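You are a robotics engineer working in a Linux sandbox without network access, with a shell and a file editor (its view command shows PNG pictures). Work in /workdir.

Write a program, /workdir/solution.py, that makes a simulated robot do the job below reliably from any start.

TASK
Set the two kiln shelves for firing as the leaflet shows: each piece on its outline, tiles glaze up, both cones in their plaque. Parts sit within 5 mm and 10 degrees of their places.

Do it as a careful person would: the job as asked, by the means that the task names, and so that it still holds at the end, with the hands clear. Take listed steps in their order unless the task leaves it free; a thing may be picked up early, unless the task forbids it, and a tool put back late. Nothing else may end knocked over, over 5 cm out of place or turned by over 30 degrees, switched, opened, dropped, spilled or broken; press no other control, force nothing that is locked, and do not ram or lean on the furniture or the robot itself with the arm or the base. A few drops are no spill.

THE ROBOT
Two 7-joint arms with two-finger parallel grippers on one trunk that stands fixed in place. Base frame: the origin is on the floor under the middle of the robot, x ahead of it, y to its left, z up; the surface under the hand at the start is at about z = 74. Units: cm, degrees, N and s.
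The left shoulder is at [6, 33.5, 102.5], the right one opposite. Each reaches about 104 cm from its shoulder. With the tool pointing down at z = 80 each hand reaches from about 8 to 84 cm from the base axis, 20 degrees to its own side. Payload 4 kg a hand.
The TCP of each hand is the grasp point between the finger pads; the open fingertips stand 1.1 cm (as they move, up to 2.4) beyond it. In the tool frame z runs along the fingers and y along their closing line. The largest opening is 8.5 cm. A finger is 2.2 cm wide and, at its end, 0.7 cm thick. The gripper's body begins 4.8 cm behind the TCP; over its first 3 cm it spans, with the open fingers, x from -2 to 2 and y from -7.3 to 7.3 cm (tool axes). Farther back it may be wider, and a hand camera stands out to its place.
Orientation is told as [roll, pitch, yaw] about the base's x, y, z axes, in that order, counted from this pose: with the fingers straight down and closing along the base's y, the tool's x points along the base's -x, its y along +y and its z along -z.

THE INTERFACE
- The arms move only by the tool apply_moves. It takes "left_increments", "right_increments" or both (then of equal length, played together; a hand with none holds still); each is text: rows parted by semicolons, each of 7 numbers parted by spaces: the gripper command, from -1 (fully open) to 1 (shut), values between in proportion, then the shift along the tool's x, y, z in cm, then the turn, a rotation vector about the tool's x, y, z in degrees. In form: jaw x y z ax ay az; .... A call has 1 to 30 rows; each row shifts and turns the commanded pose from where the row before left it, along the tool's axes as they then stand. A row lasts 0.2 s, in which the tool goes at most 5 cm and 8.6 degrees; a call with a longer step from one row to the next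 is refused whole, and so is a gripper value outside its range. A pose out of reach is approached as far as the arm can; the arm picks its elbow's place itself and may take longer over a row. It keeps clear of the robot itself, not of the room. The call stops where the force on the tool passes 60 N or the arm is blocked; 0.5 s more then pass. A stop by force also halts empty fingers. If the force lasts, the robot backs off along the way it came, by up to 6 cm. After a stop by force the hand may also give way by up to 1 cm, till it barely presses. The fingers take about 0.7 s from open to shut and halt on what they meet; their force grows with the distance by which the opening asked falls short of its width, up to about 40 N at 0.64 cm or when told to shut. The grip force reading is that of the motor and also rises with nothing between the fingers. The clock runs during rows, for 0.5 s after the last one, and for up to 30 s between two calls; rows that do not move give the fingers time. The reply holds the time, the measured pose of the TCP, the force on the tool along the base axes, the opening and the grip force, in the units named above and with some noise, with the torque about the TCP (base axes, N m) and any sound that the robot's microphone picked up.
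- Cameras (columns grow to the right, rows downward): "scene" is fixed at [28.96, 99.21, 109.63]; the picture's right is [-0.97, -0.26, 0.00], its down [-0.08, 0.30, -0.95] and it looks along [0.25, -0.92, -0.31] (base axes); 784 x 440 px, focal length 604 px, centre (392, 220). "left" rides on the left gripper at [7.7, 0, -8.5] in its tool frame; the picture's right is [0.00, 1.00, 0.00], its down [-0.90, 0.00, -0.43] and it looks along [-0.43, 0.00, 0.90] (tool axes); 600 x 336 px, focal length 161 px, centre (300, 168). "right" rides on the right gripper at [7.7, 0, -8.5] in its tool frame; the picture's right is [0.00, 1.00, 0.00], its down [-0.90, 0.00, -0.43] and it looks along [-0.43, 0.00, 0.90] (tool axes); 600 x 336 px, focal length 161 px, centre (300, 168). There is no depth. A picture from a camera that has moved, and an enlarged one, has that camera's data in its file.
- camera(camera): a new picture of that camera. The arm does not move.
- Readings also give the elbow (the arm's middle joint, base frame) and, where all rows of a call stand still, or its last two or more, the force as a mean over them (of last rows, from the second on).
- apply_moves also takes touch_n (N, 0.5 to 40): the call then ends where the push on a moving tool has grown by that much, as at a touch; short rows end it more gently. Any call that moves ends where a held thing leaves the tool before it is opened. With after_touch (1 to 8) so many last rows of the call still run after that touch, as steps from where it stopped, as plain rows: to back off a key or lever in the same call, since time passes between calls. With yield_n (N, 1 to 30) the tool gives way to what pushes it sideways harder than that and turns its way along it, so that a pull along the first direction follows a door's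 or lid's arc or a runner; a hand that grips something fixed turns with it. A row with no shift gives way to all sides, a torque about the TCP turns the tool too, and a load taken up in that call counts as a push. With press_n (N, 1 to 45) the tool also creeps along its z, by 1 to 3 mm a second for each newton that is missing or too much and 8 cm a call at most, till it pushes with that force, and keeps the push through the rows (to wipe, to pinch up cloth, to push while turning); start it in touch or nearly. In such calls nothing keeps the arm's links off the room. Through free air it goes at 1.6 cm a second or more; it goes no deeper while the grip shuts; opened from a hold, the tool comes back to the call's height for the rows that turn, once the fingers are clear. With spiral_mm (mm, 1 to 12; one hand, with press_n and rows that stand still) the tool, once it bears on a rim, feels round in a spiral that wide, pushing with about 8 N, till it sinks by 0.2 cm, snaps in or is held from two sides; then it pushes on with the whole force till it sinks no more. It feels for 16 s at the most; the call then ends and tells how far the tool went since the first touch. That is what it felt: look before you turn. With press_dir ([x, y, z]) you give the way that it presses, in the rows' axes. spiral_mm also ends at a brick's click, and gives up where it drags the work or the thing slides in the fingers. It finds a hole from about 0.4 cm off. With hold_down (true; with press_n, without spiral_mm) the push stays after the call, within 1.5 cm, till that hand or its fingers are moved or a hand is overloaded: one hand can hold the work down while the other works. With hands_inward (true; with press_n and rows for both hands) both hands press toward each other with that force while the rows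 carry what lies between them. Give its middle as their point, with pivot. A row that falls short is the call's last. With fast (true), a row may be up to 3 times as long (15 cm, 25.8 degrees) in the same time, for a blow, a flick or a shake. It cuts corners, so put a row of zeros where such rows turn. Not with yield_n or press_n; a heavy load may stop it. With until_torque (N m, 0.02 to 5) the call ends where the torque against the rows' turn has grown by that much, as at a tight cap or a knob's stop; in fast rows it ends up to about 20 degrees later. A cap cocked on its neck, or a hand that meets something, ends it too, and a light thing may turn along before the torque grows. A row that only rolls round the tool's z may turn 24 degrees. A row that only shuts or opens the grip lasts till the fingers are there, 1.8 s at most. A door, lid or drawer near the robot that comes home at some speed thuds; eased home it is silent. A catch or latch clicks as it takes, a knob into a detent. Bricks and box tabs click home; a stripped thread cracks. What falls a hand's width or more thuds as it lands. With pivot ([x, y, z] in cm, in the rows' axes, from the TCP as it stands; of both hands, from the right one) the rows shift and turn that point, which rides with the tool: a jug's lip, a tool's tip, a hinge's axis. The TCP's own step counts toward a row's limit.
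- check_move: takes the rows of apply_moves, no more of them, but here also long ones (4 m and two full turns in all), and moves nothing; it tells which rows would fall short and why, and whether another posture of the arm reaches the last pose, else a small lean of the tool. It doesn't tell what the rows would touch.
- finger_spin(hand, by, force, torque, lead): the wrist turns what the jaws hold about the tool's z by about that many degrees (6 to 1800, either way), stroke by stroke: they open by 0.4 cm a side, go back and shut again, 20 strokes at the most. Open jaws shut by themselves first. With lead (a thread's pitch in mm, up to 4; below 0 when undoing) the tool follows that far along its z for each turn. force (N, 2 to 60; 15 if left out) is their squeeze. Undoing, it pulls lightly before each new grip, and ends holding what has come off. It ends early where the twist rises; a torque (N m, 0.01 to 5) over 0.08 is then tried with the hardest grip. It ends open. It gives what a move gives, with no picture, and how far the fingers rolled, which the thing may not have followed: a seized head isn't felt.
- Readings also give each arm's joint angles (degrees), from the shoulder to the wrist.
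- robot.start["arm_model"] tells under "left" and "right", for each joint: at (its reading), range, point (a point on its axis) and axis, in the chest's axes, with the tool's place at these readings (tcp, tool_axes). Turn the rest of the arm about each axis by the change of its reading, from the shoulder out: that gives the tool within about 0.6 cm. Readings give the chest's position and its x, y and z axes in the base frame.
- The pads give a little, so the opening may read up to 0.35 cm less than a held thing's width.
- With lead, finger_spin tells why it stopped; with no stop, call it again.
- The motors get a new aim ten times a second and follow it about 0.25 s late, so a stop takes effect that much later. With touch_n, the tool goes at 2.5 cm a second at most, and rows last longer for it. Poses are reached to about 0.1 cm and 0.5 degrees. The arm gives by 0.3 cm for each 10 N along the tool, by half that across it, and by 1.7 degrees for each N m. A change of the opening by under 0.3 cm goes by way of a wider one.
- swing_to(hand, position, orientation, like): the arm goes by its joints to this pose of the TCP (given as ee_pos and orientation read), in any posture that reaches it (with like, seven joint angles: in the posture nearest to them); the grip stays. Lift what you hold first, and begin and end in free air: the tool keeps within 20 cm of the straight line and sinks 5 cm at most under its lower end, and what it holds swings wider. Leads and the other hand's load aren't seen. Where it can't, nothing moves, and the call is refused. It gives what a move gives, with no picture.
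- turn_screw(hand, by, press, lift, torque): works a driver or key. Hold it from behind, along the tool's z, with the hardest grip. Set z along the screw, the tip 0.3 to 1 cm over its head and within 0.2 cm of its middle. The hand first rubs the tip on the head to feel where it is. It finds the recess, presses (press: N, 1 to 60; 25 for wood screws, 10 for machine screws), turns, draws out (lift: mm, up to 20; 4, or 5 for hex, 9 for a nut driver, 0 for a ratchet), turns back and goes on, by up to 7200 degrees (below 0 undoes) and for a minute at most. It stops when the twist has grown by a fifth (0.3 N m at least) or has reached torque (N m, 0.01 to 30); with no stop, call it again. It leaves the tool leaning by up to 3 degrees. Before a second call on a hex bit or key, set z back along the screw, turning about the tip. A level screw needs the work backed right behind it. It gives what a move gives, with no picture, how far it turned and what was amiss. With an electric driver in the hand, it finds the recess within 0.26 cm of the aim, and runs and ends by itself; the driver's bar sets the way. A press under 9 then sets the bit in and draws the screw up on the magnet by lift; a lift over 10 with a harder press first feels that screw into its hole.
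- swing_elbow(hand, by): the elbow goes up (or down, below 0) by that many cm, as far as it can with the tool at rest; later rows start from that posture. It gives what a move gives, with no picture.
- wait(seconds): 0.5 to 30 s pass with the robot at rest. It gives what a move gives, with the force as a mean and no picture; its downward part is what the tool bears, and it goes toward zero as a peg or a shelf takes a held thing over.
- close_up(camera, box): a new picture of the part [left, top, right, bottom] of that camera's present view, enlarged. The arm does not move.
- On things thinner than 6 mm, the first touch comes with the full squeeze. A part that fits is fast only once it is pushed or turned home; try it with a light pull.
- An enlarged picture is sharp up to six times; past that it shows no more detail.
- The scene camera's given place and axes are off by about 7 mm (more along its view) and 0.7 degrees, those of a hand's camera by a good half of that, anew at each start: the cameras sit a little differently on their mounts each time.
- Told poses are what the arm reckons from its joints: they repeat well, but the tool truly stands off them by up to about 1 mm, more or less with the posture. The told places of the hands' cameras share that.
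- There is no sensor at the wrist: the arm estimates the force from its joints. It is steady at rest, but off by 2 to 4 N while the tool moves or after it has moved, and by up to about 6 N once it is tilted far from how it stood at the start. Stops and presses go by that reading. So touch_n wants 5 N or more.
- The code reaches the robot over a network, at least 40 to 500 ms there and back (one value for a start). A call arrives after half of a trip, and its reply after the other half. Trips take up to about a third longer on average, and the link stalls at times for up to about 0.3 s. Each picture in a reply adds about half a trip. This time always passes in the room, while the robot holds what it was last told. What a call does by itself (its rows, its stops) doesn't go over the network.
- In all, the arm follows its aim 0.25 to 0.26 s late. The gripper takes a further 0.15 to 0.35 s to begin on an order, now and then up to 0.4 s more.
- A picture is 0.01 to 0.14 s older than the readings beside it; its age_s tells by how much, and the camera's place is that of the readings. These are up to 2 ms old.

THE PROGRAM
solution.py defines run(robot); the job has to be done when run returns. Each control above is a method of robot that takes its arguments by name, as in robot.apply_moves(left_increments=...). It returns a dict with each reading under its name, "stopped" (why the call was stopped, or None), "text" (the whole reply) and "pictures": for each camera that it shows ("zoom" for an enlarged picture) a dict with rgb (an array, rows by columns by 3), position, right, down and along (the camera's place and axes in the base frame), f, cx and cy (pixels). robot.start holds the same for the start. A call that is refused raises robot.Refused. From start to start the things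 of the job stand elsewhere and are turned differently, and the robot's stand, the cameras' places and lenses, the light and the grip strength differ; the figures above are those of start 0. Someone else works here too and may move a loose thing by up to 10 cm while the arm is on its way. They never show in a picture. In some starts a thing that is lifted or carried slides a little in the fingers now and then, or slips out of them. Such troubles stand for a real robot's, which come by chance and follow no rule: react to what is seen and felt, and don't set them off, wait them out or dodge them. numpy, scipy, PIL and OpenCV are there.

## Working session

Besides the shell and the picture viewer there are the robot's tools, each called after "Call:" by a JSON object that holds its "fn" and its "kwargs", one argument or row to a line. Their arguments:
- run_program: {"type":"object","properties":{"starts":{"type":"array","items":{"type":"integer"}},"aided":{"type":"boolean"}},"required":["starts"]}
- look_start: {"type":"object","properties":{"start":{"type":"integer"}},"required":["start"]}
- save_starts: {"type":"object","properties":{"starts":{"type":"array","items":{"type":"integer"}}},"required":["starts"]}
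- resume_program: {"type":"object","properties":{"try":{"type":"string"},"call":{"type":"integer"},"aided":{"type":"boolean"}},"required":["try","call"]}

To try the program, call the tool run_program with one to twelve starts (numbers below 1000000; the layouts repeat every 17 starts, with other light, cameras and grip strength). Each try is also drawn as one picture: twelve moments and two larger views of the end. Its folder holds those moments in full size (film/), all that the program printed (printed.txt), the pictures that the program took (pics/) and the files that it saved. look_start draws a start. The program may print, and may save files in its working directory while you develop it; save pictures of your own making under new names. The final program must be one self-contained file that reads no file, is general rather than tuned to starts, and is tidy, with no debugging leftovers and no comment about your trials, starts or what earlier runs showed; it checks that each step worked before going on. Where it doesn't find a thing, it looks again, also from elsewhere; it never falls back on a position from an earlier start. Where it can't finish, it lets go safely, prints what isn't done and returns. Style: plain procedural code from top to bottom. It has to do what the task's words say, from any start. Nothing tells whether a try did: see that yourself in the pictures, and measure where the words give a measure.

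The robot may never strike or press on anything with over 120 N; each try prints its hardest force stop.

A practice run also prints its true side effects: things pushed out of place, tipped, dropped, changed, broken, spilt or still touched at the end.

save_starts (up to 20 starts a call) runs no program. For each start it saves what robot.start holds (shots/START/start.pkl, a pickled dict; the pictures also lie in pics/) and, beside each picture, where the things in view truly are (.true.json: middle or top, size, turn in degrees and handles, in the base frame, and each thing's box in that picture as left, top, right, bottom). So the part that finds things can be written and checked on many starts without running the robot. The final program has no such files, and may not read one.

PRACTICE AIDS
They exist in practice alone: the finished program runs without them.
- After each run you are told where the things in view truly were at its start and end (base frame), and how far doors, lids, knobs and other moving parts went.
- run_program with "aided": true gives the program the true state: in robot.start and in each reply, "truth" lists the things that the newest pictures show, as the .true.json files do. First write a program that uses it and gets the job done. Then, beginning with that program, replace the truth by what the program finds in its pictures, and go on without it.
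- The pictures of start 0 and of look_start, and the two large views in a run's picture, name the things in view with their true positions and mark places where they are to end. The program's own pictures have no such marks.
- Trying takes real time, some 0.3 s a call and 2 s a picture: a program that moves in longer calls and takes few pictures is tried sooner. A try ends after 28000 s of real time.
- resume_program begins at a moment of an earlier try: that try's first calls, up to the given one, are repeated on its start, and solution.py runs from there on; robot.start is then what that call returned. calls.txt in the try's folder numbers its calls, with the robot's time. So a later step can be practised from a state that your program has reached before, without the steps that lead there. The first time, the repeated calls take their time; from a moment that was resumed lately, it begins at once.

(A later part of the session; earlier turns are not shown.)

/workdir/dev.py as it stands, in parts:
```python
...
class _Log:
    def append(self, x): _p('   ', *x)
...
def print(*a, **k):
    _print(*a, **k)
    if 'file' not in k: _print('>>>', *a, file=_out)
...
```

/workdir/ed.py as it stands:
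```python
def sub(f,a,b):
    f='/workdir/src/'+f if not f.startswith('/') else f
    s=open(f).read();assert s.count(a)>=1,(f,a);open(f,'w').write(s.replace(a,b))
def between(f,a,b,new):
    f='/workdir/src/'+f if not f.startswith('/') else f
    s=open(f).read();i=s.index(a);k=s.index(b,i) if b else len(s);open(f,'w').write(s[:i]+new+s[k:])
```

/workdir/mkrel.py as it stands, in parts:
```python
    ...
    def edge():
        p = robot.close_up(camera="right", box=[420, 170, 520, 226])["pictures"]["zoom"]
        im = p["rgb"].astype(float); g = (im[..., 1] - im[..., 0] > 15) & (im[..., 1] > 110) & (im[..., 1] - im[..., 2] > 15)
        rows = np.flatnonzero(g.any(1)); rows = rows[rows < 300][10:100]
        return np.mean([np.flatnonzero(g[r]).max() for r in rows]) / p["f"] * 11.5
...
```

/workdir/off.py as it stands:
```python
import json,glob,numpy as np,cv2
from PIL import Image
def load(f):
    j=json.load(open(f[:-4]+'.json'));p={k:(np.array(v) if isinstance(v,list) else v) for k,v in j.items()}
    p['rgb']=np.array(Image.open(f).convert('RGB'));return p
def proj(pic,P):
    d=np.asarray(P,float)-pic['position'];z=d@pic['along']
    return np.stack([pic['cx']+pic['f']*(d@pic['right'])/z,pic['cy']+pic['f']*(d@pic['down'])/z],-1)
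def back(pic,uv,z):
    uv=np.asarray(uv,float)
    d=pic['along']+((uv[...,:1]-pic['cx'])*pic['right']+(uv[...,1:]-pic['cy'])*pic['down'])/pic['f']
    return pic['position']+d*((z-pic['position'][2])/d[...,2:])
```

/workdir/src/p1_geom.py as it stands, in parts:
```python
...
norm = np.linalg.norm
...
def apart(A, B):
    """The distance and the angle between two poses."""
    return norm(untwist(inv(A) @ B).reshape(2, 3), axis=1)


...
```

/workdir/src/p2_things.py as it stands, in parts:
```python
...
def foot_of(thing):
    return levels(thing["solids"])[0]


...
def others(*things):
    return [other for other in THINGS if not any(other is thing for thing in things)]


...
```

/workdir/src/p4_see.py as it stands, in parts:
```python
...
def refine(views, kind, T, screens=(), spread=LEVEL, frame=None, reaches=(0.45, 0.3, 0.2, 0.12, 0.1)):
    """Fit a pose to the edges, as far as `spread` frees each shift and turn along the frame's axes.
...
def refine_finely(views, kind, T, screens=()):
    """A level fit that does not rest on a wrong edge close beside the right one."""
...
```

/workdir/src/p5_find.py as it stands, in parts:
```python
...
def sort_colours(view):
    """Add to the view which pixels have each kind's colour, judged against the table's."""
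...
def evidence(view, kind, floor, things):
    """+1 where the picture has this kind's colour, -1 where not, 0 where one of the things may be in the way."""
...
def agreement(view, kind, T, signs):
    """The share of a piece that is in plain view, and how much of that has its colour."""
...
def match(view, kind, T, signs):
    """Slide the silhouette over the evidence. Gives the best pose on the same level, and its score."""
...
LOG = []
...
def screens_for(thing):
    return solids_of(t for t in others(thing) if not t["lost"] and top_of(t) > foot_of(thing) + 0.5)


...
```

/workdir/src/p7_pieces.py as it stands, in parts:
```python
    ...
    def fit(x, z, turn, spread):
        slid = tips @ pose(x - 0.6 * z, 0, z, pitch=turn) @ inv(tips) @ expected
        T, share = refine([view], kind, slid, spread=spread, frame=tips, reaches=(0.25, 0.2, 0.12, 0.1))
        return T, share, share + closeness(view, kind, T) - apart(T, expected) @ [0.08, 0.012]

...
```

```bash
cd /workdir && cat x30.py; cat src/p9_run.py; python3 - <<'E'
import pickle,numpy as np
rows=pickle.load(open('my/t33.pkl','rb'))
print(len(rows))
from collections import Counter
print(Counter((r['d'][:3],r['kind']) for r in rows))
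for r in rows:
    if r['d'].startswith('052') and r['d'].endswith(rows[-1]['d'][-2:]):
        print(r['d'],r['kind'],r['seat'],r['bel'].round(2),r['ref'][1].round(2),np.round(r['ref'][2:],2))
        for c in r['c'][:7]: print('    ',c[0],c[1].round(2),np.round(c[2:],2))
        if r['seat']>1: break
E
```

```text
for _k,(_lo,_hi) in dict(hexagon=(.35,.55),prop=(.4,.7),plaque=(.4,.7),liner=(.4,1.0),oblong=(.4,1.0)).items():
    for _i,_T in enumerate(SEATS[_k][1]):
        _a=_RNG.uniform(0,360)
        if _k in('liner','oblong','plaque') and _RNG.random()<.7: _a=_RNG.choice([0,180])+_RNG.normal()*8
        if _k=='hexagon': _a=bearing(_T[:3,3])+_RNG.uniform(-100,100)
        SEATS[_k][1][_i]=_T@pose(*(heading(_a)*_RNG.uniform(_lo,_hi)))
pickle.dump(SEATS,open('seats.pkl','wb'))
# ---------------------------------------------------------------- the job

def load_shelf(robot, name, steps):
    """Seat the kinds of pieces step by step, until a last look finds them all in place."""
    kinds, shifts = [kind for step in steps for kind in step], [8, -8, 0, 8]
    for _ in range(4 * len(seats_of(kinds)) + 20):
        if not shelves_in_place(robot):
            break
        step = next((step for step in steps if empty_seats(step)), None)
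        doubted = [piece for kind in kinds for piece in all_of(kind) if piece["lost"] and piece["seat"] is not None]
        if doubted:
            review(robot, doubted[0], doubted[0]["seat"])
        elif any(piece["astray"] and set_right(robot, piece) for piece in list(THINGS)):
            continue
        elif not step:
            if all(piece["inspected"] for kind in kinds for piece in all_of(kind) if piece["seat"] is not None):
                return True
            inspect(robot, the(name), kinds)
        elif not fill_next(robot, step):
            if not shifts:
                break
            search(robot, step, shifts.pop(0))
    return False


def run(robot):
    take_readings(robot.start)
    for hand, arm in ARMS.items():
        arm["aim"] = arm["at"]
        arm["first view"] = make_view(hand, robot.start["pictures"][hand])
    done = (survey(robot) and load_shelf(robot, "bottom shelf", [["hexagon"], ["prop"]]) and set_upper_shelf(robot)
            and load_shelf(robot, "upper shelf", [["plaque"], ["liner", "oblong"], ["cone"]]))
    for hand in SIDE:
        park(robot, hand)
    undone = ", ".join(kind for kind, _ in empty_seats(SEATS)) or "none, but the last check was not finished"
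    print("Both shelves are set." if done else f"Not done. Parts not in place: {undone}.")
350
Counter({('044', 'hexagon'): 96, ('052', 'hexagon'): 64, ('044', 'prop'): 48, ('052', 'prop'): 32, ('044', 'liner'): 28, ('044', 'oblong'): 28, ('052', 'liner'): 16, ('052', 'oblong'): 16, ('044', 'plaque'): 14, ('052', 'plaque'): 8})
052_start62 hexagon 0 [-0.32  0.31] [-0.32  0.42] [ 0.8  22.85  0.98]
     old [ 0.09 -0.33] [ 0.67 15.6   0.83]
     raw [-0.37  0.3 ] [ 0.   23.39  1.  ]
     match [-0.33  0.42] [ 0.79 22.91  0.99]
     raw [-0.28  0.28] [ 0.   23.2   0.99]
     match [-0.32  0.42] [ 0.81 22.85  0.98]
     raw [-0.32  0.29] [ 0.   23.53  1.  ]
     match [-0.32  0.42] [ 0.8  22.85  0.98]
052_start62 hexagon 1 [ 0.36 -0.57] [ 0.4  -0.57] [ 0.9  26.86  1.  ]
     old [0.03 0.03] [ 0.73 18.85  0.85]
     raw [ 0.31 -0.6 ] [ 0.   26.89  0.99]
     match [ 0.4  -0.59] [ 0.88 26.84  1.  ]
     raw [ 0.38 -0.56] [ 0.  26.9  1. ]
     match [ 0.4  -0.59] [ 0.88 26.84  1.  ]
     raw [ 0.34 -0.58] [ 0.   27.07  1.  ]
     match [ 0.4  -0.59] [ 0.88 26.84  1.  ]
052_start62 hexagon 2 [0.19 0.48] [0.29 0.53] [ 0.83 26.81  0.99]
     old [-0.33 -0.12] [ 0.65 18.02  0.83]
     raw [0.22 0.41] [ 0.   26.89  1.  ]
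     match [0.29 0.53] [ 0.81 26.81  0.99]
     raw [0.2  0.42] [ 0.   26.86  1.  ]
     match [0.29 0.53] [ 0.82 26.86  0.99]
     raw [0.21 0.41] [ 0.   26.92  1.  ]
     match [0.29 0.53] [ 0.81 26.86  0.99]
```

```bash
cd /workdir && sed -n 140,253p src/p5_find.py; cat > t34.py <<'E'
import pickle,numpy as np
from numpy.linalg import norm
rows=pickle.load(open('my/t33.pkl','rb'))
KINDS=('hexagon','prop','plaque','liner','oblong')
def ev(tags,k,margin,name):
    out=[]
    for kind in KINDS:
        miss=n=fa=m=bad=0
        for r in rows:
            if r['kind']!=kind: continue
            cs=[c for c in r['c'] if c[0] in tags]
            best=max(cs,key=lambda c:c[2]+k*c[4]+margin*(c[0]=='old'))
            flagged=norm(best[1])>0.3 or best[2]<0.65
            if r['d'][:3]=='052':
                if norm(r['ref'][1])>0.4:
                    n+=1; miss+=not flagged; bad+=norm(best[1]-r['ref'][1])>0.2
            else:
                m+=1; fa+=flagged
        out.append(f"{kind[:3]} {miss}/{n} b{bad} fa{fa}/{m}")
    print(f"{name:22s}k={k} m={margin}",' | '.join(out))
for name,tags in (('old',['old']),('match',['old','match']),('grid1',['old','grid1']),('grid2',['old','grid1','grid2']),('match+grid2',['old','match','grid1','grid2'])):
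    for k in (0,1,2,4):
        for mg in (0.0,0.03):
            ev(tags,k,mg,name)
            if name=='old': break
        if name=='old': break
E
python3 t34.py
```

```text
def agreement(view, kind, T, signs):
    """The share of a piece that is in plain view, and how much of that has its colour."""
    corners = project(view, carry(T, np.vstack(FORMS[kind]["painted"])))
    if np.any(corners < 0) or np.any(corners > view["image"].shape[1::-1]):
        return 0, 0
    inside = signs[silhouette(view, kind, T)]
    return np.mean(inside != 0), np.sum(inside > 0) / max(np.sum(inside != 0), 1)


def match(view, kind, T, signs):
    """Slide the silhouette over the evidence. Gives the best pose on the same level, and its score."""
    shadow = silhouette(view, kind, T).astype(np.uint8)
    x, y, w, h = cv2.boundingRect(shadow)
    if not w:
        return T, -np.inf
    pad = max(w, h) // 2
    window = signs[max(y - pad, 0):y + h + pad, max(x - pad, 0):x + w + pad]
    scores = cv2.matchTemplate(window, np.float32(shadow[y:y + h, x:x + w]), cv2.TM_CCORR)
    _, score, _, corner = cv2.minMaxLoc(scores)
    middle = carry(T, np.vstack(FORMS[kind]["painted"]).mean(axis=0))
    shift = np.array(corner) - [min(x, pad), min(y, pad)]
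    return moved(T, cast(view, project(view, middle) + shift, middle[2]) - middle), score


def fit_piece(view, kind, pixel, floor, signs, things):
    """The pose of a piece of this kind that shows at that pixel, or None."""
    form, fits = FORMS[kind], []
    for yaw in range(0, 360 // form["turns"], 12):
        T = pose(yaw=yaw)
        middle = carry(T, np.vstack(form["painted"]).mean(axis=0))
        fits.append(match(view, kind, moved(T, cast(view, pixel, floor + middle[2]) - middle), signs))
    fits.sort(key=lambda fit: -fit[1])
    screens = solids_of(t for t in things if top_of(t) > floor + 0.5)
    fits = [refine([view], kind, match(view, kind, T, signs)[0], screens) for T, _ in fits[:8 if kind == "cone" else 2]]
    T, share = max(fits, key=lambda fit: fit[1] + agreement(view, kind, fit[0], signs)[1])
    plain, coloured = agreement(view, kind, T, signs)
    body = cover(view, placed(T, form["solids"]), 2)
    around = cover(view, placed(T, form["solids"]), 5) & ~body & (signs != 0)
    ground = view["colours"]["table" if floor == TABLE["z"] else "pale"] & (signs < 0)
    LOG.append((kind, T[:3, 3].round(1), np.round([plain, coloured, share, ground[around].mean() if around.any() else -1], 2)))
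    if plain > 0.55 and coloured > 0.7 and share > 0.5 and ground[around].sum() > 0.5 * around.sum() \
            and abs(floor_at(T[:3, 3]) - floor) < 0.1:
        return T


LOG = []


def range_to(view, T):
    return norm(T[:3, 3] - eye(view)[:3, 3])


def doubt_pieces(view):
    """Mark the pieces that are not where they were; measure those that are nearer than before."""
    uncovered = [t for t in THINGS if t["kind"] in PIECES and floor_at(t["T"][:3, 3]) < t["T"][2, 3] + 4]
    for piece in [t for t in uncovered if not t["astray"] and range_to(view, t["T"]) < 50]:
        signs = evidence(view, piece["kind"], foot_of(piece), others(piece))
        plain, coloured = agreement(view, piece["kind"], piece["T"], signs)
        if plain > 0.5:
            piece["lost"] = coloured < 0.5 and (piece["T"][2, 3] > TABLE["z"] + 1 or
                                                refine([view], piece["kind"], piece["T"], screens_for(piece))[1] < 0.85)
        if plain > 0.7 and not piece["lost"] and range_to(view, piece["T"]) < 0.8 * piece["range"]:
            measure(view, piece)


def doubt_shelves(view):
    """Mark a shelf that is in plain view but whose edges are not where they were."""
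    for shelf in [s for s in shelves() if range_to(view, s["T"]) < 40]:
        if in_sight(view, carry(shelf["T"], FORMS[shelf["kind"]]["points"]), screens_for(shelf)).mean() > 0.6:
            shelf["lost"] = fit_shelf([view], shelf["kind"], shelf["T"], screens_for(shelf)) is None
            LOG.append(("shelf lost", shelf["kind"])) if shelf["lost"] else 0


def find_pieces(view):
    """Add the pieces that the picture shows and that are not yet known."""
    for kind, floor in product([kind for kind in PIECES if empty_seats([kind])], floors()):
        known = [t for t in THINGS if not t["lost"]]
        signs = evidence(view, kind, floor, known)
        for area, pixel in patches(signs > 0):
            T = pose(*cast(view, pixel, floor + 1) - UP)
            if area < 30 or range_to(view, T) > 55 or abs(T[1, 3]) > 68 or abs(floor_at(T[:3, 3]) - floor) > 0.1:
                continue
            if 0.3 < area / max(silhouette(view, kind, T).sum(), 1) < 3.5:
                T = fit_piece(view, kind, pixel, floor, signs, known)
                if T is not None:
                    lost = [t for t in all_of(kind) if t["lost"]]
                    forget(*sorted(lost, key=lambda t: apart(t["T"], T)[0])[:1])
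                    known.append(remember(kind, T, range=range_to(view, T)))
                    signs = evidence(view, kind, floor, known)


def screens_for(thing):
    return solids_of(t for t in others(thing) if not t["lost"] and top_of(t) > foot_of(thing) + 0.5)


def measure(view, thing, screens=()):
    """Fit a known thing to its edges in this view. Tells whether they are there."""
    T, share = refine_finely([view], thing["kind"], thing["T"], [*screens, *screens_for(thing)])
    LOG.append(("measure " + thing["kind"], T[:3, 3].round(2), np.round([*apart(T, thing["T"]), share], 2)))
    if share > 0.5:
        set_pose_with_load(thing, T)
        thing["range"] = range_to(view, T)
    return share > 0.5


def study(view):
    """Bring what is known up to date with this picture."""
    sort_colours(view)
    doubt_shelves(view)
    doubt_pieces(view)
    find_pieces(view)
    return view


old                   k=0 m=0.0 hex 10/48 b35 fa14/96 | pro 0/31 b18 fa0/48 | pla 0/6 b2 fa4/14 | lin 4/15 b12 fa9/28 | obl 8/15 b15 fa0/28
match                 k=0 m=0.0 hex 2/48 b5 fa14/96 | pro 0/31 b3 fa0/48 | pla 0/6 b0 fa3/14 | lin 0/15 b3 fa9/28 | obl 0/15 b2 fa1/28
match                 k=0 m=0.03 hex 2/48 b5 fa14/96 | pro 0/31 b3 fa0/48 | pla 0/6 b0 fa4/14 | lin 1/15 b4 fa9/28 | obl 0/15 b2 fa0/28
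match                 k=1 m=0.0 hex 0/48 b1 fa14/96 | pro 0/31 b4 fa1/48 | pla 0/6 b0 fa3/14 | lin 0/15 b1 fa9/28 | obl 0/15 b2 fa1/28
match                 k=1 m=0.03 hex 0/48 b2 fa14/96 | pro 0/31 b4 fa0/48 | pla 0/6 b0 fa4/14 | lin 0/15 b1 fa9/28 | obl 0/15 b2 fa1/28
match                 k=2 m=0.0 hex 0/48 b1 fa14/96 | pro 0/31 b6 fa1/48 | pla 0/6 b0 fa3/14 | lin 0/15 b0 fa9/28 | obl 0/15 b2 fa1/28
match                 k=2 m=0.03 hex 0/48 b1 fa14/96 | pro 0/31 b6 fa1/48 | pla 0/6 b0 fa4/14 | lin 0/15 b0 fa9/28 | obl 0/15 b2 fa1/28
match                 k=4 m=0.0 hex 0/48 b1 fa14/96 | pro 0/31 b6 fa1/48 | pla 0/6 b0 fa3/14 | lin 0/15 b0 fa10/28 | obl 0/15 b2 fa1/28
match                 k=4 m=0.03 hex 0/48 b1 fa14/96 | pro 0/31 b6 fa1/48 | pla 0/6 b0 fa4/14 | lin 0/15 b0 fa10/28 | obl 0/15 b2 fa1/28
grid1                 k=0 m=0.0 hex 3/48 b5 fa13/96 | pro 0/31 b0 fa0/48 | pla 0/6 b2 fa4/14 | lin 1/15 b7 fa8/28 | obl 4/15 b11 fa1/28
grid1                 k=0 m=0.03 hex 3/48 b5 fa13/96 | pro 0/31 b0 fa0/48 | pla 0/6 b2 fa4/14 | lin 3/15 b9 fa8/28 | obl 6/15 b11 fa0/28
grid1                 k=1 m=0.0 hex 1/48 b3 fa13/96 | pro 0/31 b1 fa2/48 | pla 0/6 b2 fa4/14 | lin 1/15 b8 fa9/28 | obl 2/15 b10 fa1/28
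grid1                 k=1 m=0.03 hex 1/48 b3 fa13/96 | pro 0/31 b1 fa2/48 | pla 0/6 b2 fa4/14 | lin 1/15 b8 fa9/28 | obl 3/15 b10 fa1/28
grid1                 k=2 m=0.0 hex 0/48 b1 fa13/96 | pro 0/31 b4 fa4/48 | pla 0/6 b2 fa4/14 | lin 1/15 b8 fa9/28 | obl 0/15 b10 fa1/28
grid1                 k=2 m=0.03 hex 0/48 b1 fa13/96 | pro 0/31 b4 fa4/48 | pla 0/6 b2 fa4/14 | lin 1/15 b8 fa9/28 | obl 1/15 b10 fa1/28
grid1                 k=4 m=0.0 hex 0/48 b1 fa14/96 | pro 0/31 b4 fa4/48 | pla 0/6 b2 fa4/14 | lin 1/15 b8 fa9/28 | obl 0/15 b10 fa1/28
grid1                 k=4 m=0.03 hex 0/48 b1 fa14/96 | pro 0/31 b4 fa4/48 | pla 0/6 b2 fa4/14 | lin 1/15 b8 fa9/28 | obl 0/15 b10 fa1/28
grid2                 k=0 m=0.0 hex 3/48 b5 fa13/96 | pro 0/31 b0 fa0/48 | pla 0/6 b0 fa4/14 | lin 0/15 b2 fa8/28 | obl 0/15 b1 fa1/28
grid2                 k=0 m=0.03 hex 3/48 b5 fa13/96 | pro 0/31 b0 fa0/48 | pla 0/6 b0 fa4/14 | lin 2/15 b6 fa8/28 | obl 0/15 b1 fa0/28
grid2                 k=1 m=0.0 hex 1/48 b2 fa13/96 | pro 0/31 b2 fa4/48 | pla 0/6 b0 fa4/14 | lin 0/15 b1 fa9/28 | obl 0/15 b1 fa1/28
grid2                 k=1 m=0.03 hex 1/48 b2 fa13/96 | pro 0/31 b2 fa2/48 | pla 0/6 b0 fa4/14 | lin 0/15 b1 fa9/28 | obl 0/15 b1 fa1/28
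grid2                 k=2 m=0.0 hex 0/48 b1 fa13/96 | pro 0/31 b5 fa7/48 | pla 0/6 b0 fa4/14 | lin 0/15 b1 fa9/28 | obl 0/15 b2 fa1/28
grid2                 k=2 m=0.03 hex 0/48 b1 fa13/96 | pro 0/31 b5 fa7/48 | pla 0/6 b0 fa4/14 | lin 0/15 b1 fa9/28 | obl 0/15 b2 fa1/28
grid2                 k=4 m=0.0 hex 0/48 b1 fa14/96 | pro 0/31 b5 fa7/48 | pla 0/6 b0 fa4/14 | lin 0/15 b1 fa9/28 | obl 0/15 b2 fa1/28
grid2                 k=4 m=0.03 hex 0/48 b1 fa14/96 | pro 0/31 b5 fa7/48 | pla 0/6 b0 fa4/14 | lin 0/15 b1 fa9/28 | obl 0/15 b2 fa1/28
match+grid2           k=0 m=0.0 hex 3/48 b5 fa13/96 | pro 0/31 b0 fa0/48 | pla 0/6 b0 fa3/14 | lin 0/15 b2 fa8/28 | obl 0/15 b1 fa1/28
match+grid2           k=0 m=0.03 hex 3/48 b5 fa13/96 | pro 0/31 b0 fa0/48 | pla 0/6 b0 fa4/14 | lin 1/15 b4 fa8/28 | obl 0/15 b1 fa0/28
match+grid2           k=1 m=0.0 hex 1/48 b2 fa13/96 | pro 0/31 b2 fa5/48 | pla 0/6 b0 fa3/14 | lin 0/15 b0 fa9/28 | obl 0/15 b1 fa1/28
match+grid2           k=1 m=0.03 hex 1/48 b2 fa13/96 | pro 0/31 b2 fa2/48 | pla 0/6 b0 fa4/14 | lin 0/15 b0 fa9/28 | obl 0/15 b1 fa1/28
match+grid2           k=2 m=0.0 hex 0/48 b1 fa13/96 | pro 0/31 b5 fa7/48 | pla 0/6 b0 fa3/14 | lin 0/15 b0 fa9/28 | obl 0/15 b2 fa1/28
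match+grid2           k=2 m=0.03 hex 0/48 b1 fa13/96 | pro 0/31 b5 fa7/48 | pla 0/6 b0 fa4/14 | lin 0/15 b0 fa9/28 | obl 0/15 b2 fa1/28
match+grid2           k=4 m=0.0 hex 0/48 b1 fa15/96 | pro 0/31 b5 fa7/48 | pla 0/6 b0 fa3/14 | lin 0/15 b0 fa10/28 | obl 0/15 b2 fa1/28
match+grid2           k=4 m=0.03 hex 0/48 b1 fa14/96 | pro 0/31 b5 fa7/48 | pla 0/6 b0 fa4/14 | lin 0/15 b0 fa10/28 | obl 0/15 b2 fa1/28
```

```bash
cd /workdir && cat > t35.py <<'E'
import pickle,numpy as np
from numpy.linalg import norm
rows=pickle.load(open('my/t33.pkl','rb'))
for r in rows:
    if r['d'][:3]=='044':
        o=r['c'][0]
        best=max([c for c in r['c'] if c[0] in('old','match')],key=lambda c:c[2]+c[4]+0.03*(c[0]=='old'))
        if norm(o[1])>0.3 or o[2]<0.65 or norm(best[1])>0.3 or best[2]<.65:
            print(r['d'],r['n'],r['kind'],r['seat'],'bel',r['bel'].round(2),'ref',r['ref'][1].round(2),round(r['ref'][2],2),'old',o[1].round(2),np.round(o[2:],2),best[0],best[1].round(2),np.round(best[2:],2))
E
python3 t35.py; cat t32.py | head -30; cat offl.py
```

```text
044_start51 233 hexagon 6 bel [ 0.11 -0.22] ref [-0.05  0.09] 0.62 old [-0.03  0.03] [ 0.6  22.65  0.97] old [-0.03  0.03] [ 0.6  22.65  0.97]
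044_start51 388 liner 0 bel [0.04 0.04] ref [0.14 0.09] 0.6 old [0.15 0.13] [ 0.59 21.11  0.94] old [0.15 0.13] [ 0.59 21.11  0.94]
044_start52 239 hexagon 4 bel [-0.   -0.01] ref [ 0.06 -0.01] 0.63 old [ 0.05 -0.01] [ 0.63 29.31  0.99] old [ 0.05 -0.01] [ 0.63 29.31  0.99]
044_start52 381 liner 0 bel [-0.03 -0.03] ref [-0.02 -0.09] 0.61 old [-0.02 -0.2 ] [ 0.61 22.11  0.91] old [-0.02 -0.2 ] [ 0.61 22.11  0.91]
044_start53 216 hexagon 5 bel [ 0.19 -0.01] ref [ 0.07 -0.02] 0.54 old [ 0.07 -0.02] [ 0.55 29.55  1.  ] old [ 0.07 -0.02] [ 0.55 29.55  1.  ]
044_start53 355 plaque 0 bel [-0.02 -0.11] ref [-0.14 -0.06] 0.64 old [-0.13 -0.07] [ 0.64 23.15  0.91] old [-0.13 -0.07] [ 0.64 23.15  0.91]
044_start53 355 liner 0 bel [ 0.19 -0.04] ref [0.3  0.06] 0.77 old [0.3  0.06] [ 0.78 19.09  0.98] old [0.3  0.06] [ 0.78 19.09  0.98]
044_start53 387 liner 0 bel [ 0.01 -0.16] ref [ 0.19 -0.28] 0.63 old [0.19 0.09] [ 0.65 18.93  0.97] old [0.19 0.09] [ 0.65 18.93  0.97]
044_start54 222 hexagon 4 bel [-0.08  0.01] ref [-0.01 -0.04] 0.65 old [-0.01 -0.04] [ 0.64 28.7   0.98] old [-0.01 -0.04] [ 0.64 28.7   0.98]
044_start54 222 hexagon 5 bel [-0.04  0.  ] ref [ 0.01 -0.08] 0.58 old [ 0.01 -0.08] [ 0.59 31.25  0.99] old [ 0.01 -0.08] [ 0.59 31.25  0.99]
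044_start54 430 liner 0 bel [-0.14 -0.07] ref [-0.24 -0.23] 0.61 old [-0.24 -0.23] [ 0.61 21.74  0.91] old [-0.24 -0.23] [ 0.61 21.74  0.91]
044_start55 249 hexagon 6 bel [ 0.2 -0. ] ref [0.1  0.11] 0.6 old [0.08 0.04] [ 0.61 25.08  1.  ] old [0.08 0.04] [ 0.61 25.08  1.  ]
044_start56 209 hexagon 6 bel [-0.01 -0.08] ref [-0.08  0.08] 0.65 old [-0.08  0.09] [ 0.64 22.97  0.97] old [-0.08  0.09] [ 0.64 22.97  0.97]
044_start56 346 plaque 0 bel [ 0.11 -0.02] ref [0.11 0.  ] 0.61 old [0.11 0.01] [ 0.62 26.54  0.96] old [0.11 0.01] [ 0.62 26.54  0.96]
044_start56 346 liner 0 bel [0.04 0.1 ] ref [0.22 0.28] 0.62 old [0.22 0.28] [ 0.63 18.65  0.89] old [0.22 0.28] [ 0.63 18.65  0.89]
044_start57 252 hexagon 4 bel [-0.07  0.04] ref [-0.13 -0.12] 0.64 old [-0.12 -0.11] [ 0.62 24.49  0.98] old [-0.12 -0.11] [ 0.62 24.49  0.98]
044_start57 252 hexagon 6 bel [ 0.15 -0.09] ref [-0.04  0.09] 0.65 old [-0.02  0.09] [ 0.65 22.71  0.97] old [-0.02  0.09] [ 0.65 22.71  0.97]
044_start57 392 liner 0 bel [0.17 0.16] ref [0.07 0.25] 0.52 old [0.07 0.25] [ 0.54 19.9   0.93] old [0.07 0.25] [ 0.54 19.9   0.93]
044_start59 234 hexagon 4 bel [ 0.25 -0.  ] ref [-0.13 -0.03] 0.54 old [-0.13 -0.04] [ 0.54 24.25  0.98] old [-0.13 -0.04] [ 0.54 24.25  0.98]
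044_start59 234 hexagon 6 bel [0.02 0.04] ref [-0.09  0.04] 0.57 old [-0.09  0.04] [ 0.57 23.16  0.98] old [-0.09  0.04] [ 0.57 23.16  0.98]
044_start59 393 plaque 0 bel [-0.28  0.11] ref [-0.27  0.02] 0.53 old [-0.27  0.01] [ 0.54 23.14  0.93] old [-0.27  0.01] [ 0.54 23.14  0.93]
044_start59 393 liner 0 bel [0.02 0.04] ref [0.18 0.19] 0.6 old [0.18 0.18] [ 0.59 19.56  0.93] old [0.18 0.18] [ 0.59 19.56  0.93]
044_start60 216 hexagon 4 bel [-0.11 -0.12] ref [-0.04  0.07] 0.57 old [-0.05  0.06] [ 0.54 24.79  0.97] old [-0.05  0.06] [ 0.54 24.79  0.97]
044_start60 216 hexagon 6 bel [-0.09 -0.17] ref [-0.1   0.18] 0.62 old [-0.09  0.16] [ 0.62 22.48  0.96] old [-0.09  0.16] [ 0.62 22.48  0.96]
044_start60 372 plaque 0 bel [ 0.31 -0.05] ref [0.4  0.09] 0.59 old [0.4  0.08] [ 0.61 27.23  0.96] old [0.4  0.08] [ 0.61 27.23  0.96]
044_start60 450 oblong 1 bel [-0.1  -0.15] ref [ 0.07 -0.12] 0.79 old [ 0.07 -0.12] [ 0.8  49.7   0.93] match [-0.56 -0.1 ] [ 0.82 55.5   0.99]
044_start62 226 hexagon 6 bel [0.1  0.05] ref [-0.11  0.22] 0.66 old [-0.13  0.22] [ 0.62 22.2   0.96] old [-0.13  0.22] [ 0.62 22.2   0.96]
044_start62 359 liner 0 bel [-0.05 -0.03] ref [-0.17 -0.08] 0.6 old [-0.17 -0.08] [ 0.61 22.4   0.97] old [-0.17 -0.08] [ 0.61 22.4   0.97]
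from offl import *
from multiprocessing import Pool
import os
def wide(views,kind,T,screens):
    best=refine_finely(views,kind,T,screens)
    for x,y in STARTS[kind] if best[1]<0.96 else ():
        fit=refine(views,kind,T@pose(x,y),screens,reaches=(0.25,0.2,0.12,0.1))
        best=fit if fit[1]>best[1]+0.01 else best
    return best
ring6=[heading(a)[:2]*.5 for a in range(0,360,60)]
long_=[(x,0) for x in (.4,-.4,.8,-.8,1.2,-1.2)]+[(0,.5),(0,-.5)]+[*product((.5,-.5),repeat=2)]
STARTS=dict(hexagon=ring6,prop=[heading(a)[:2]*.55 for a in range(0,360,45)],plaque=long_,liner=long_,oblong=long_)
def inspections(d):
    cl=[];out=[];prev=False
    for l in open(d+'/log.txt'):
        m=re.match(r'(\d+) close_up',l)
        if m: cl.append(int(m.group(1)))
        m=re.match(r' +inspect (\w+)',l)
        if m and not prev: out.append((m.group(1),cl[-2:]))
        prev=bool(m)
    return out
def one(d):
    rows=[]
    for k,ns in inspections(d):
        views=[state(d,n) for n in ns];name=SEATS[k][0];sh=the(name)
        set_pose_with_load(sh,refine_finely(views,name,sh['T'],screens_for(sh))[0])
        for p in [p for p in THINGS if p['seat'] is not None and p['kind'] in STARTS and SEATS[p['kind']][0]==name]:
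            kind,seat=p['kind'],p['seat'];N=min(seat_poses(kind,seat),key=lambda T:apart(T,p['T'])[1]);scr=screens_for(p)
            off=lambda T:(inv(N)@T)[:2,3]
            ref=refine_finely(views,kind,p['T'],scr);a=refine_finely(views,kind,N,scr);t=time.time();b=wide(views,kind,N,scr)
import re,glob,json,pickle,sys,time
exec(''.join(open(f).read() for f in sorted(glob.glob('/workdir/src/p*.py'))))
from off import load
from PIL import Image
np.set_printoptions(suppress=True,linewidth=200)
def fview(f,hand=None,gap=8.5,pic=None):
    p=pic or load(f);hand=hand or ('left' if 'left' in f else 'right')
    T=np.eye(4);T[:3]=np.c_[Rotation.from_matrix(np.c_[p['right'],p['down'],p['along']]).as_matrix(),p['position']]
    for h,a in ARMS.items(): a['at']=T@inv(CAMERA) if h==hand else pose(0,SIDE[h]*200,200);a['gap']=gap
    v=make_view(hand,p);v['rgb']=p['rgb'];return v
COL={'hexagon':(255,120,200),'prop':(255,255,0),'cone':(255,128,0),'plaque':(160,40,20),'liner':(140,60,255),'oblong':(0,220,0)}
def draw(v,things=None,scale=1.5,masks=False):
    im=(v['rgb'] if 'rgb' in v else v['image'].astype(np.uint8)).copy()
    if masks:
        im//=3
        im[v['colours']['table']]=(40,40,90);im[v['colours']['pale']]=(200,200,200)
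        for k,c in COL.items(): im[v['colours'][k]]=c
    im=cv2.resize(im,None,fx=scale,fy=scale,interpolation=cv2.INTER_NEAREST if masks else cv2.INTER_CUBIC)
    for t in (THINGS if things is None else things):
        f=FORMS[t['kind']];T=t['T']
        P=carry(T,f['points']) if len(f['points']) else carry(T,dots(ring(f['solids'][0]['corners'][:4]),0.5)[0])
        if len(f['points']): P=P[~hidden(eye(v)[:3,3],P,placed(T,f['solids']),-0.02)]
        P=P[in_sight(v,P)]
        for p in project(v,P): cv2.circle(im,tuple((((p+.5)*scale-.5)*16).astype(int)),10,(0,255,255) if t.get('lost') else (255,0,0),-1,cv2.LINE_AA,4)
    return im
def sheet(ims,cols=2,out='my/m.png'):
    ims=list(ims)+[np.zeros_like(ims[0])]*(-len(ims)%cols)
    Image.fromarray(np.vstack([np.hstack(ims[i:i+cols]) for i in range(0,len(ims),cols)])).save(out)
def show():
    for t in THINGS: print(t['kind'],t['T'][:3,3].round(1),round(bearing(t['T'][:,0])),'LOST' if t.get('lost') else '',end='; ')
    print()
def state(d,n):
    s=pickle.load(open(f'{d}/st{n:03d}.pkl','rb'));THINGS.clear();TABLE.update(s['TABLE'])
    for h in SIDE: ARMS[h].update(s['ARMS'][h])
    for t in s['THINGS']: remember(t.pop('kind'),t.pop('T'),**t)
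    num=lambda q:int(re.findall(r'\d+',q.split('/')[-1])[0]);sts=sorted(map(num,glob.glob(f'{d}/st*.pkl')))
    f=sorted([q for q in glob.glob(f'{d}/pics/*.png') if '/000_' not in q],key=num)[sts.index(n)-len(sts)];p=load(f);v=make_view(s['hand'],p);v['rgb']=p['rgb'];return v
def crop(v,things,P,w=150,size=600,masks=False):
    k=size/w;im=draw(v,things,k,masks);u,r=(project(v,np.array(P))*k).astype(int)
    im=np.pad(im,((size,size),(size,size),(0,0)));h=size//2
    return im[r+size-h:r+size+h,u+size-h:u+size+h]
def load_pose(arm,kind):
    c=arm['load'][0]['corners'];f=FORMS[kind]['solids'][0]['corners'];k=min(len(c),len(f));c=c[:k];f=f[:k]
    R=Rotation.align_vectors(c-c.mean(0),f-f.mean(0))[0].as_matrix();Gi=np.eye(4);Gi[:3,:3]=R;Gi[:3,3]=c.mean(0)-R@f.mean(0)
    return arm['at']@Gi
def dots8(segments,spacing):
    P=[a+(b-a)*(k+1)/9 for a,b in segments for k in range(8)];W=[(b-a)/norm(b-a) for a,b in segments for k in range(8)]
    return np.array(P).reshape(-1,3),np.array(W).reshape(-1,3)
def pfit(items,fn,p0,sp,reaches=(.25,.2,.12,.1,.08),ps=(.2,.2,.03,3)):
    """items: (view,T,screens); every view gets its own small offset"""
    global dots
    old=dots;dots=dots8
    p0=np.array(p0,float);n=len(p0);x=np.zeros(n+4*len(items))
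    P=lambda y,i:items[i][1]@pose(*y[n+4*i:n+4*i+4])
    for reach in reaches:
        f=fn(*(p0+x[:n]));found=[find_edges(it[0],f,P(x,i),reach,it[2]) for i,it in enumerate(items)]
        w=np.concatenate([e['weight'] for e in found if e])
        def res(y):
            f=fn(*(p0+y[:n]));return np.concatenate([misses([{**e,'points':f['points'][e['seen']]}],P(y,i)) for i,e in enumerate(found) if e])
        x=solve(res,w,x,list(sp)+list(ps)*len(items),reach/2)
    r=res(x);print(fn.__name__,(p0+x[:n]).round(3),'med',np.median(abs(r[w>.5])).round(3),'\n',x[n:].reshape(-1,4).round(2).tolist())
    dots=old
def topview(extra=(),title='',k=4):
    im=np.full((100*k,130*k,3),255,np.uint8);px=lambda c:np.int32(np.c_[(65-c[:,1])*k,(100-c[:,0])*k])
    for t in THINGS:
        for s in t['solids']: cv2.polylines(im,[cv2.convexHull(px(s['corners']))],True,{**COL,'prop':(160,160,0)}.get(t['kind'],(0,0,0)),1,cv2.LINE_AA)
    for s in extra: cv2.polylines(im,[cv2.convexHull(px(s['corners']))],True,(0,0,255),1,cv2.LINE_AA)
    for h in SIDE: cv2.circle(im,tuple(px(shoulder(h)[None])[0]),5,(0,0,0))
    cv2.putText(im,title,(10,25),0,.8,(0,0,0));im[-1]=0;im[:,-1]=0;return im
```

```bash
cd /workdir && python3 - <<'E'
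from ed import *
sub('p5_find.py','''def study(view):''','''def fit_afresh(views, piece):
    """Fit a piece both from its known pose and from where its colour is: a drawn outline can pass for its edge."""
    kind, screens = piece["kind"], screens_for(piece)
    seen = [(view, evidence(sort_colours(view), kind, foot_of(piece), others(piece))) for view in views]

    def score(fit):
        return fit[1] + np.mean([agreement(view, kind, fit[0], signs)[1] for view, signs in seen])

    known = refine_finely(views, kind, piece["T"], screens)
    starts = [match(view, kind, piece["T"], signs)[0] for view, signs in seen]
    fresh = max((refine(views, kind, T, screens, reaches=(0.25, 0.2, 0.12, 0.1)) for T in starts), key=score)
    LOG.append(("afresh", kind, apart(fresh[0], known[0]).round(2), round(score(fresh) - score(known), 2)))
    return fresh if score(fresh) > score(known) + 0.03 else known


def study(view):''')
E
grep -n "seat " -m5 tries/052_start62/log.txt 2>/dev/null || ls -d */052* | head -3; cat lg.sh
```

```text
runs/052_start51
runs/052_start52
runs/052_start53
#!/bin/bash
# compact log view: lg.sh folder [from] [to]
grep -vE '^    (prop|cone|hexagon|plaque|liner|oblong) \[' runs/$1/log.txt | sed -E 's/np\.float64//g; s/apply_moves +//; s/ j\[[^]]*\]//g' | awk -v a=${2:-0} -v b=${3:-99999} '/^[0-9]/{n=$1} n+0>=a && n+0<=b' | cut -c1-${4:-170}
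```

```bash
cd /workdir && ./lg.sh 052_start62 52 75 140; cat dev.py 2>/dev/null | head -80 || true; cat build.sh
```

```text
52 camera right   
    measure prop [53.43  3.77 74.  ] [0.18 1.73 0.99]
    measure prop [43.68 -1.88 74.  ] [0.15 1.02 0.94]
    measure hexagon [ 54.6  -15.36  76.2 ] [0.02 1.42 0.69]
53 close_up right   
    measure hexagon [ 54.65 -15.28  76.2 ] [0.09 1.07 0.94]
    measure bottom shelf [ 58.3  -14.98  74.  ] [0.01 0.02 1.  ]
    seat hexagon 0 [0.07 0.32]
  plan 0.12s hexagon 7 ('right', [67.9, -42.4, 74.0], [0.0, 0.0, 2.2, -60.0, -0.0, 0.0], 1.4, [62.1, -14.7, 76.2], (5.0), [])
  plan 0.12s hexagon 7 ('right', [67.9, -42.4, 74.0], [0.0, 0.0, 2.2, -60.0, -0.0, 0.0], 1.4, [62.1, -14.7, 76.2], (5.0), [])
54 115.5 right n11 [67.89, -42.43, 82.62] [0.1, -0.4, 174.6] gap 6.55 F[0.1, -0.2, 0.3]  
55 camera right   
    measure hexagon [ 67.95 -42.43  74.  ] [0.06 0.25 0.8 ]
    measure hexagon [ 68.04 -52.04  74.  ] [0.04 0.38 0.95]
56 close_up right   
    measure hexagon [ 67.98 -42.44  74.  ] [0.03 0.16 0.82]
  plan 0.03s hexagon 1 ('right', [68.0, -42.4, 74.0], [0.0, 0.0, 2.2, -60.0, -0.0, 0.0], 1.4, [62.1, -14.7, 76.2], (1.5), [])
57 120.8 right n6 [67.94, -42.41, 76.18] [0.1, -0.3, 174.6] gap 6.55 F[0.8, -0.1, 0.2]  
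58 122.7 right n3 [67.94, -42.42, 76.2] [-0.3, -0.1, 174.6] gap 5.08 F[0.9, 0.1, 0.1]  
59 125.6 right n10 [61.94, -14.62, 80.23] [0.1, -0.2, -150.1] gap 5.08 F[0.5, 0.3, -0.6]  
60 close_up right   
    in hand hexagon [ 0.05 -0.02 -0.    0.01 -0.    0.01] 1.0 1.96
61 camera right   
    measure bottom shelf [ 58.32 -14.95  74.  ] [0.03 0.   0.99]
62 127.8 right n2 [61.96, -14.66, 79.55] [0.1, -0.2, -150.1] gap 5.08 F[0.9, -0.2, -1.2]  
63 129.7 right n5 [62.14, -14.65, 78.4] [-0.1, 0.3, -150.1] gap 5.08 F[1.2, 0.3, 0.2]  
    lowered to [ 0.08 -0.   -0.02]
64 131.2 right n3 [62.13, -14.66, 78.39] [-0.1, 0.3, -150.1] gap 5.08 F[1.9, -0.3, 0.9]  
65 132.8 right n3 [62.13, -14.66, 78.38] [-0.1, 0.3, -150.1] gap 5.76 F[1.7, -0.6, 0.6]  
66 134.2 right n3 [62.1, -14.65, 84.99] [-0.1, 0.3, -150.1] gap 5.72 F[0.6, -0.8, -0.8]  
67 camera right   
    measure prop [ 75.48 -21.21  74.  ] [0.06 0.42 0.89]
    measure hexagon [ 81.92 -30.72  74.  ] [0.09 0.37 0.86]
    measure hexagon [ 61.91 -14.59  76.2 ] [0.18 0.2  0.75]
68 close_up right   
    measure hexagon [ 62.23 -14.6   76.2 ] [0.33 0.04 0.97]
    measure bottom shelf [ 58.32 -14.94  74.  ] [0.01 0.01 1.  ]
    seat hexagon 1 [0.16 0.15]
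  plan 0.12s hexagon 6 ('right', [41.0, -35.6, 74.0], [0.0, 0.0, 2.2, 0.0, -0.0, 0.0], 1.4, [57.8, -9.0, 76.2], (6.2), [])
  plan 0.11s hexagon 6 ('right', [41.0, -35.6, 74.0], [0.0, 0.0, 2.2, 0.0, -0.0, 0.0], 1.4, [57.8, -9.0, 76.2], (6.2), [])
69 139.2 right n11 [40.8, -35.57, 82.73] [0.1, 0.3, -175.0] gap 6.52 F[0.7, 1.4, 0.3]  
70 camera right   
    measure hexagon [ 40.91 -35.71  74.  ] [0.1  0.16 0.8 ]
71 close_up right   
    measure hexagon [ 40.93 -35.71  74.  ] [0.02 0.51 0.9 ]
  plan 0.03s hexagon 1 ('right', [40.9, -35.7, 74.0], [0.0, 0.0, 2.2, 0.0, -0.0, 0.0], 1.4, [57.8, -9.0, 76.2], (2.7), [])
72 144.5 right n6 [40.9, -35.67, 76.16] [-0.3, -0.2, -174.5] gap 6.52 F[-0.4, 0.1, 1.3]  
73 146.5 right n3 [40.9, -35.67, 76.19] [-0.3, -0.1, -174.4] gap 5.08 F[0.2, -0.2, 1.4]  
74 150.9 right n17 [57.85, -9.01, 80.16] [0.0, -0.1, -90.3] gap 5.08 F[0.4, 0.2, -0.9]  
75 close_up right   
    in hand hexagon [ 0.06 -0.02  0.   -0.01  0.02  0.07] 1.0 1.94


# ================= development wrapper
import pickle, time, traceback, copy
_out = open('log.txt', 'w')
def _p(*a):
    print(*a, file=_out); _out.flush()
class _Log:
    def append(self, x): _p('   ', *x)
LOG = _Log()
_N = [0]
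_CAP = 900
_INJECT = 0
import os
_RNG = np.random.default_rng(int(os.getcwd().split('start')[-1]) if 'start' in os.getcwd() else 0)
def _inject(kw):
    for h in SIDE:
        rows = kw.get(h + '_increments', '').split(';')
        if ARMS[h]['load'] and len(rows) > 9 and 'touch_n' not in kw and ARMS[h]['aim'][2, 3] < 82 and _RNG.random() < _INJECT:
            k = _RNG.integers(2, min(10, len(rows) - 6)); jaw = max(-1, 1 - 2 * (ARMS[h]['gap'] + 1.0) / FULL_GAP)
            for i in range(k, k + 4): rows[i] = ' '.join(['%.3f' % jaw] + rows[i].split()[1:])
            kw[h + '_increments'] = ';'.join(rows); _p('INJECTED DROP at row', k, 'of', len(rows))
class _Robot:
    def __init__(s, r): s.r = r; s.start = r.start; s.Refused = r.Refused
    def __getattr__(s, k):
        def f(**kw):
            _N[0] += 1
            if _N[0] > _CAP: raise SystemExit('call cap')
            if k in ('camera', 'close_up'):
                pickle.dump(dict(ARMS={h: {q: v for q, v in a.items() if q != 'first view'} for h, a in ARMS.items()}, TABLE=TABLE, hand=kw['camera'],
                                 THINGS=[{q: v for q, v in t.items() if q not in ('solids', 'bulk')} for t in THINGS]), open('st%03d.pkl' % _N[0], 'wb'))
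            if k == 'apply_moves': _inject(kw)
            r = getattr(s.r, k)(**kw)
            extra = [l for l in r['text'].split('\n') if not l.startswith(('left_', 'right_', 'chest', 'clock')) and 'allow' not in l] if k not in ('camera', 'close_up') else ''
            hs = [h for h in SIDE if h + '_increments' in kw and k == 'apply_moves']
            _p(_N[0], k, kw.get('camera', ''), r.get('clock', ''), *['%s n%d %s %s gap %.2f F%s j%s' % (h, kw[h + '_increments'].count(';') + 1, r[h + '_ee_pos'], r[h + '_orientation'], r[h + '_finger_gap'], r[h + '_contact_force'], [round(q) for q in r[h + '_joint angles']]) for h in hs], r['stopped'] or '', extra or '')
            if r.get('truth'): pickle.dump(r['truth'], open('tr%03d.pkl' % _N[0], 'wb'))
            return r
        return f
_print = print
def print(*a, **k):
    _print(*a, **k)
    if 'file' not in k: _print('>>>', *a, file=_out)
def _show():
    _p('THINGS', '; '.join('%s %s %d%s%s' % (t['kind'], t['T'][:3, 3].round(1), bearing(t['T'][:, 0]), ' LOST' * bool(t['lost']) + (' ASTRAY %d' % tilt_of(t['T'])) * bool(t['astray']), '' if t['seat'] is None else ' s%d' % t['seat']) for t in THINGS))
def _trace(name, after=None):
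    g = globals()[name]
    def f(*a, **k):
        t = time.process_time(); r = g(*a, **k)
        if after: after(r, a, time.process_time() - t)
        return r
    globals()[name] = f
_trace('best_plan', lambda r, a, t: _p('  plan %.2fs' % t, a[0][0]['kind'], len(a[0]), r and (r['hand'], r['piece']['T'][:3, 3].round(1).tolist(), tool_numbers(r['grip']['G']).round(1).tolist(), r['opening'], r['goal'][:3, 3].round(1).tolist(), round(r['cost'], 1), [b['kind'] for b in r['blockers']])))
_trace('survey', lambda r, a, t: (_show(), _p('mounts', [untwist(m['mount']).round(2) for m in ARMS.values()], TABLE)))
_trace('plan_shelf', lambda r, a, t: _p('  shelf plan %.2fs' % t, r and (r['name'], round(r['cost'], 1), [(r[h]['side'], r[h]['gap'], tool_numbers(r[h]['G']).round(1).tolist(), [b['kind'] for b in r[h]['blockers']]) for h in SIDE])))
_trace('plan_tow', lambda r, a, t: _p('  rake plan %.2fs' % t, r and (r['hand'], tool_numbers(r['start']).round(1).tolist(), r['pull'].round(1).tolist(), round(r['gap'], 1), r['shut'], round(r['cost'], 1), [b['kind'] for b in r['blockers']])))
_trace('plan_handover', lambda r, a, t: r and _p('  handover plan %.2fs' % t, r['hand'], tool_numbers(r['grip']['G']).round(1).tolist(), tool_numbers(r['taken']['G']).round(1).tolist(), round(r['cost'], 1), [b['kind'] for b in r['blockers']]))
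_trace('load_shelf', lambda r, a, t: _show())
_run = run
def run(robot):
    t = time.time()
    try: _run(_Robot(robot))
    finally:
        _show(); _p('real', time.time() - t, 'cpu', time.process_time())
def _resume(robot, folder, n):
    s = pickle.load(open(f'/workdir/runs/{folder}/st{n:03d}.pkl', 'rb')); TABLE.update(s['TABLE'])
    for h in SIDE:
        ARMS[h].update(s['ARMS'][h]); ARMS[h]['first view'] = {'hand': h, 'f': s.get('f', {}).get(h, 161), 'centre': np.array([299.5, 167.5]), 'image': np.zeros((336, 600, 3))}
    for t in s['THINGS']: remember(t.pop('kind'), t.pop('T'), **t)
#!/bin/bash
# ./build.sh [final]
cd /workdir
if [ "$1" = final ]; then cat src/p*.py | grep -v '^ *LOG\.append' | python3 -c "import sys;print(sys.stdin.read().replace('LOG = []\n\n\n','').rstrip())" > solution.py
else cat src/p*.py dev.py $1 > solution.py; fi
python3 -m py_compile solution.py && wc -l solution.py
```

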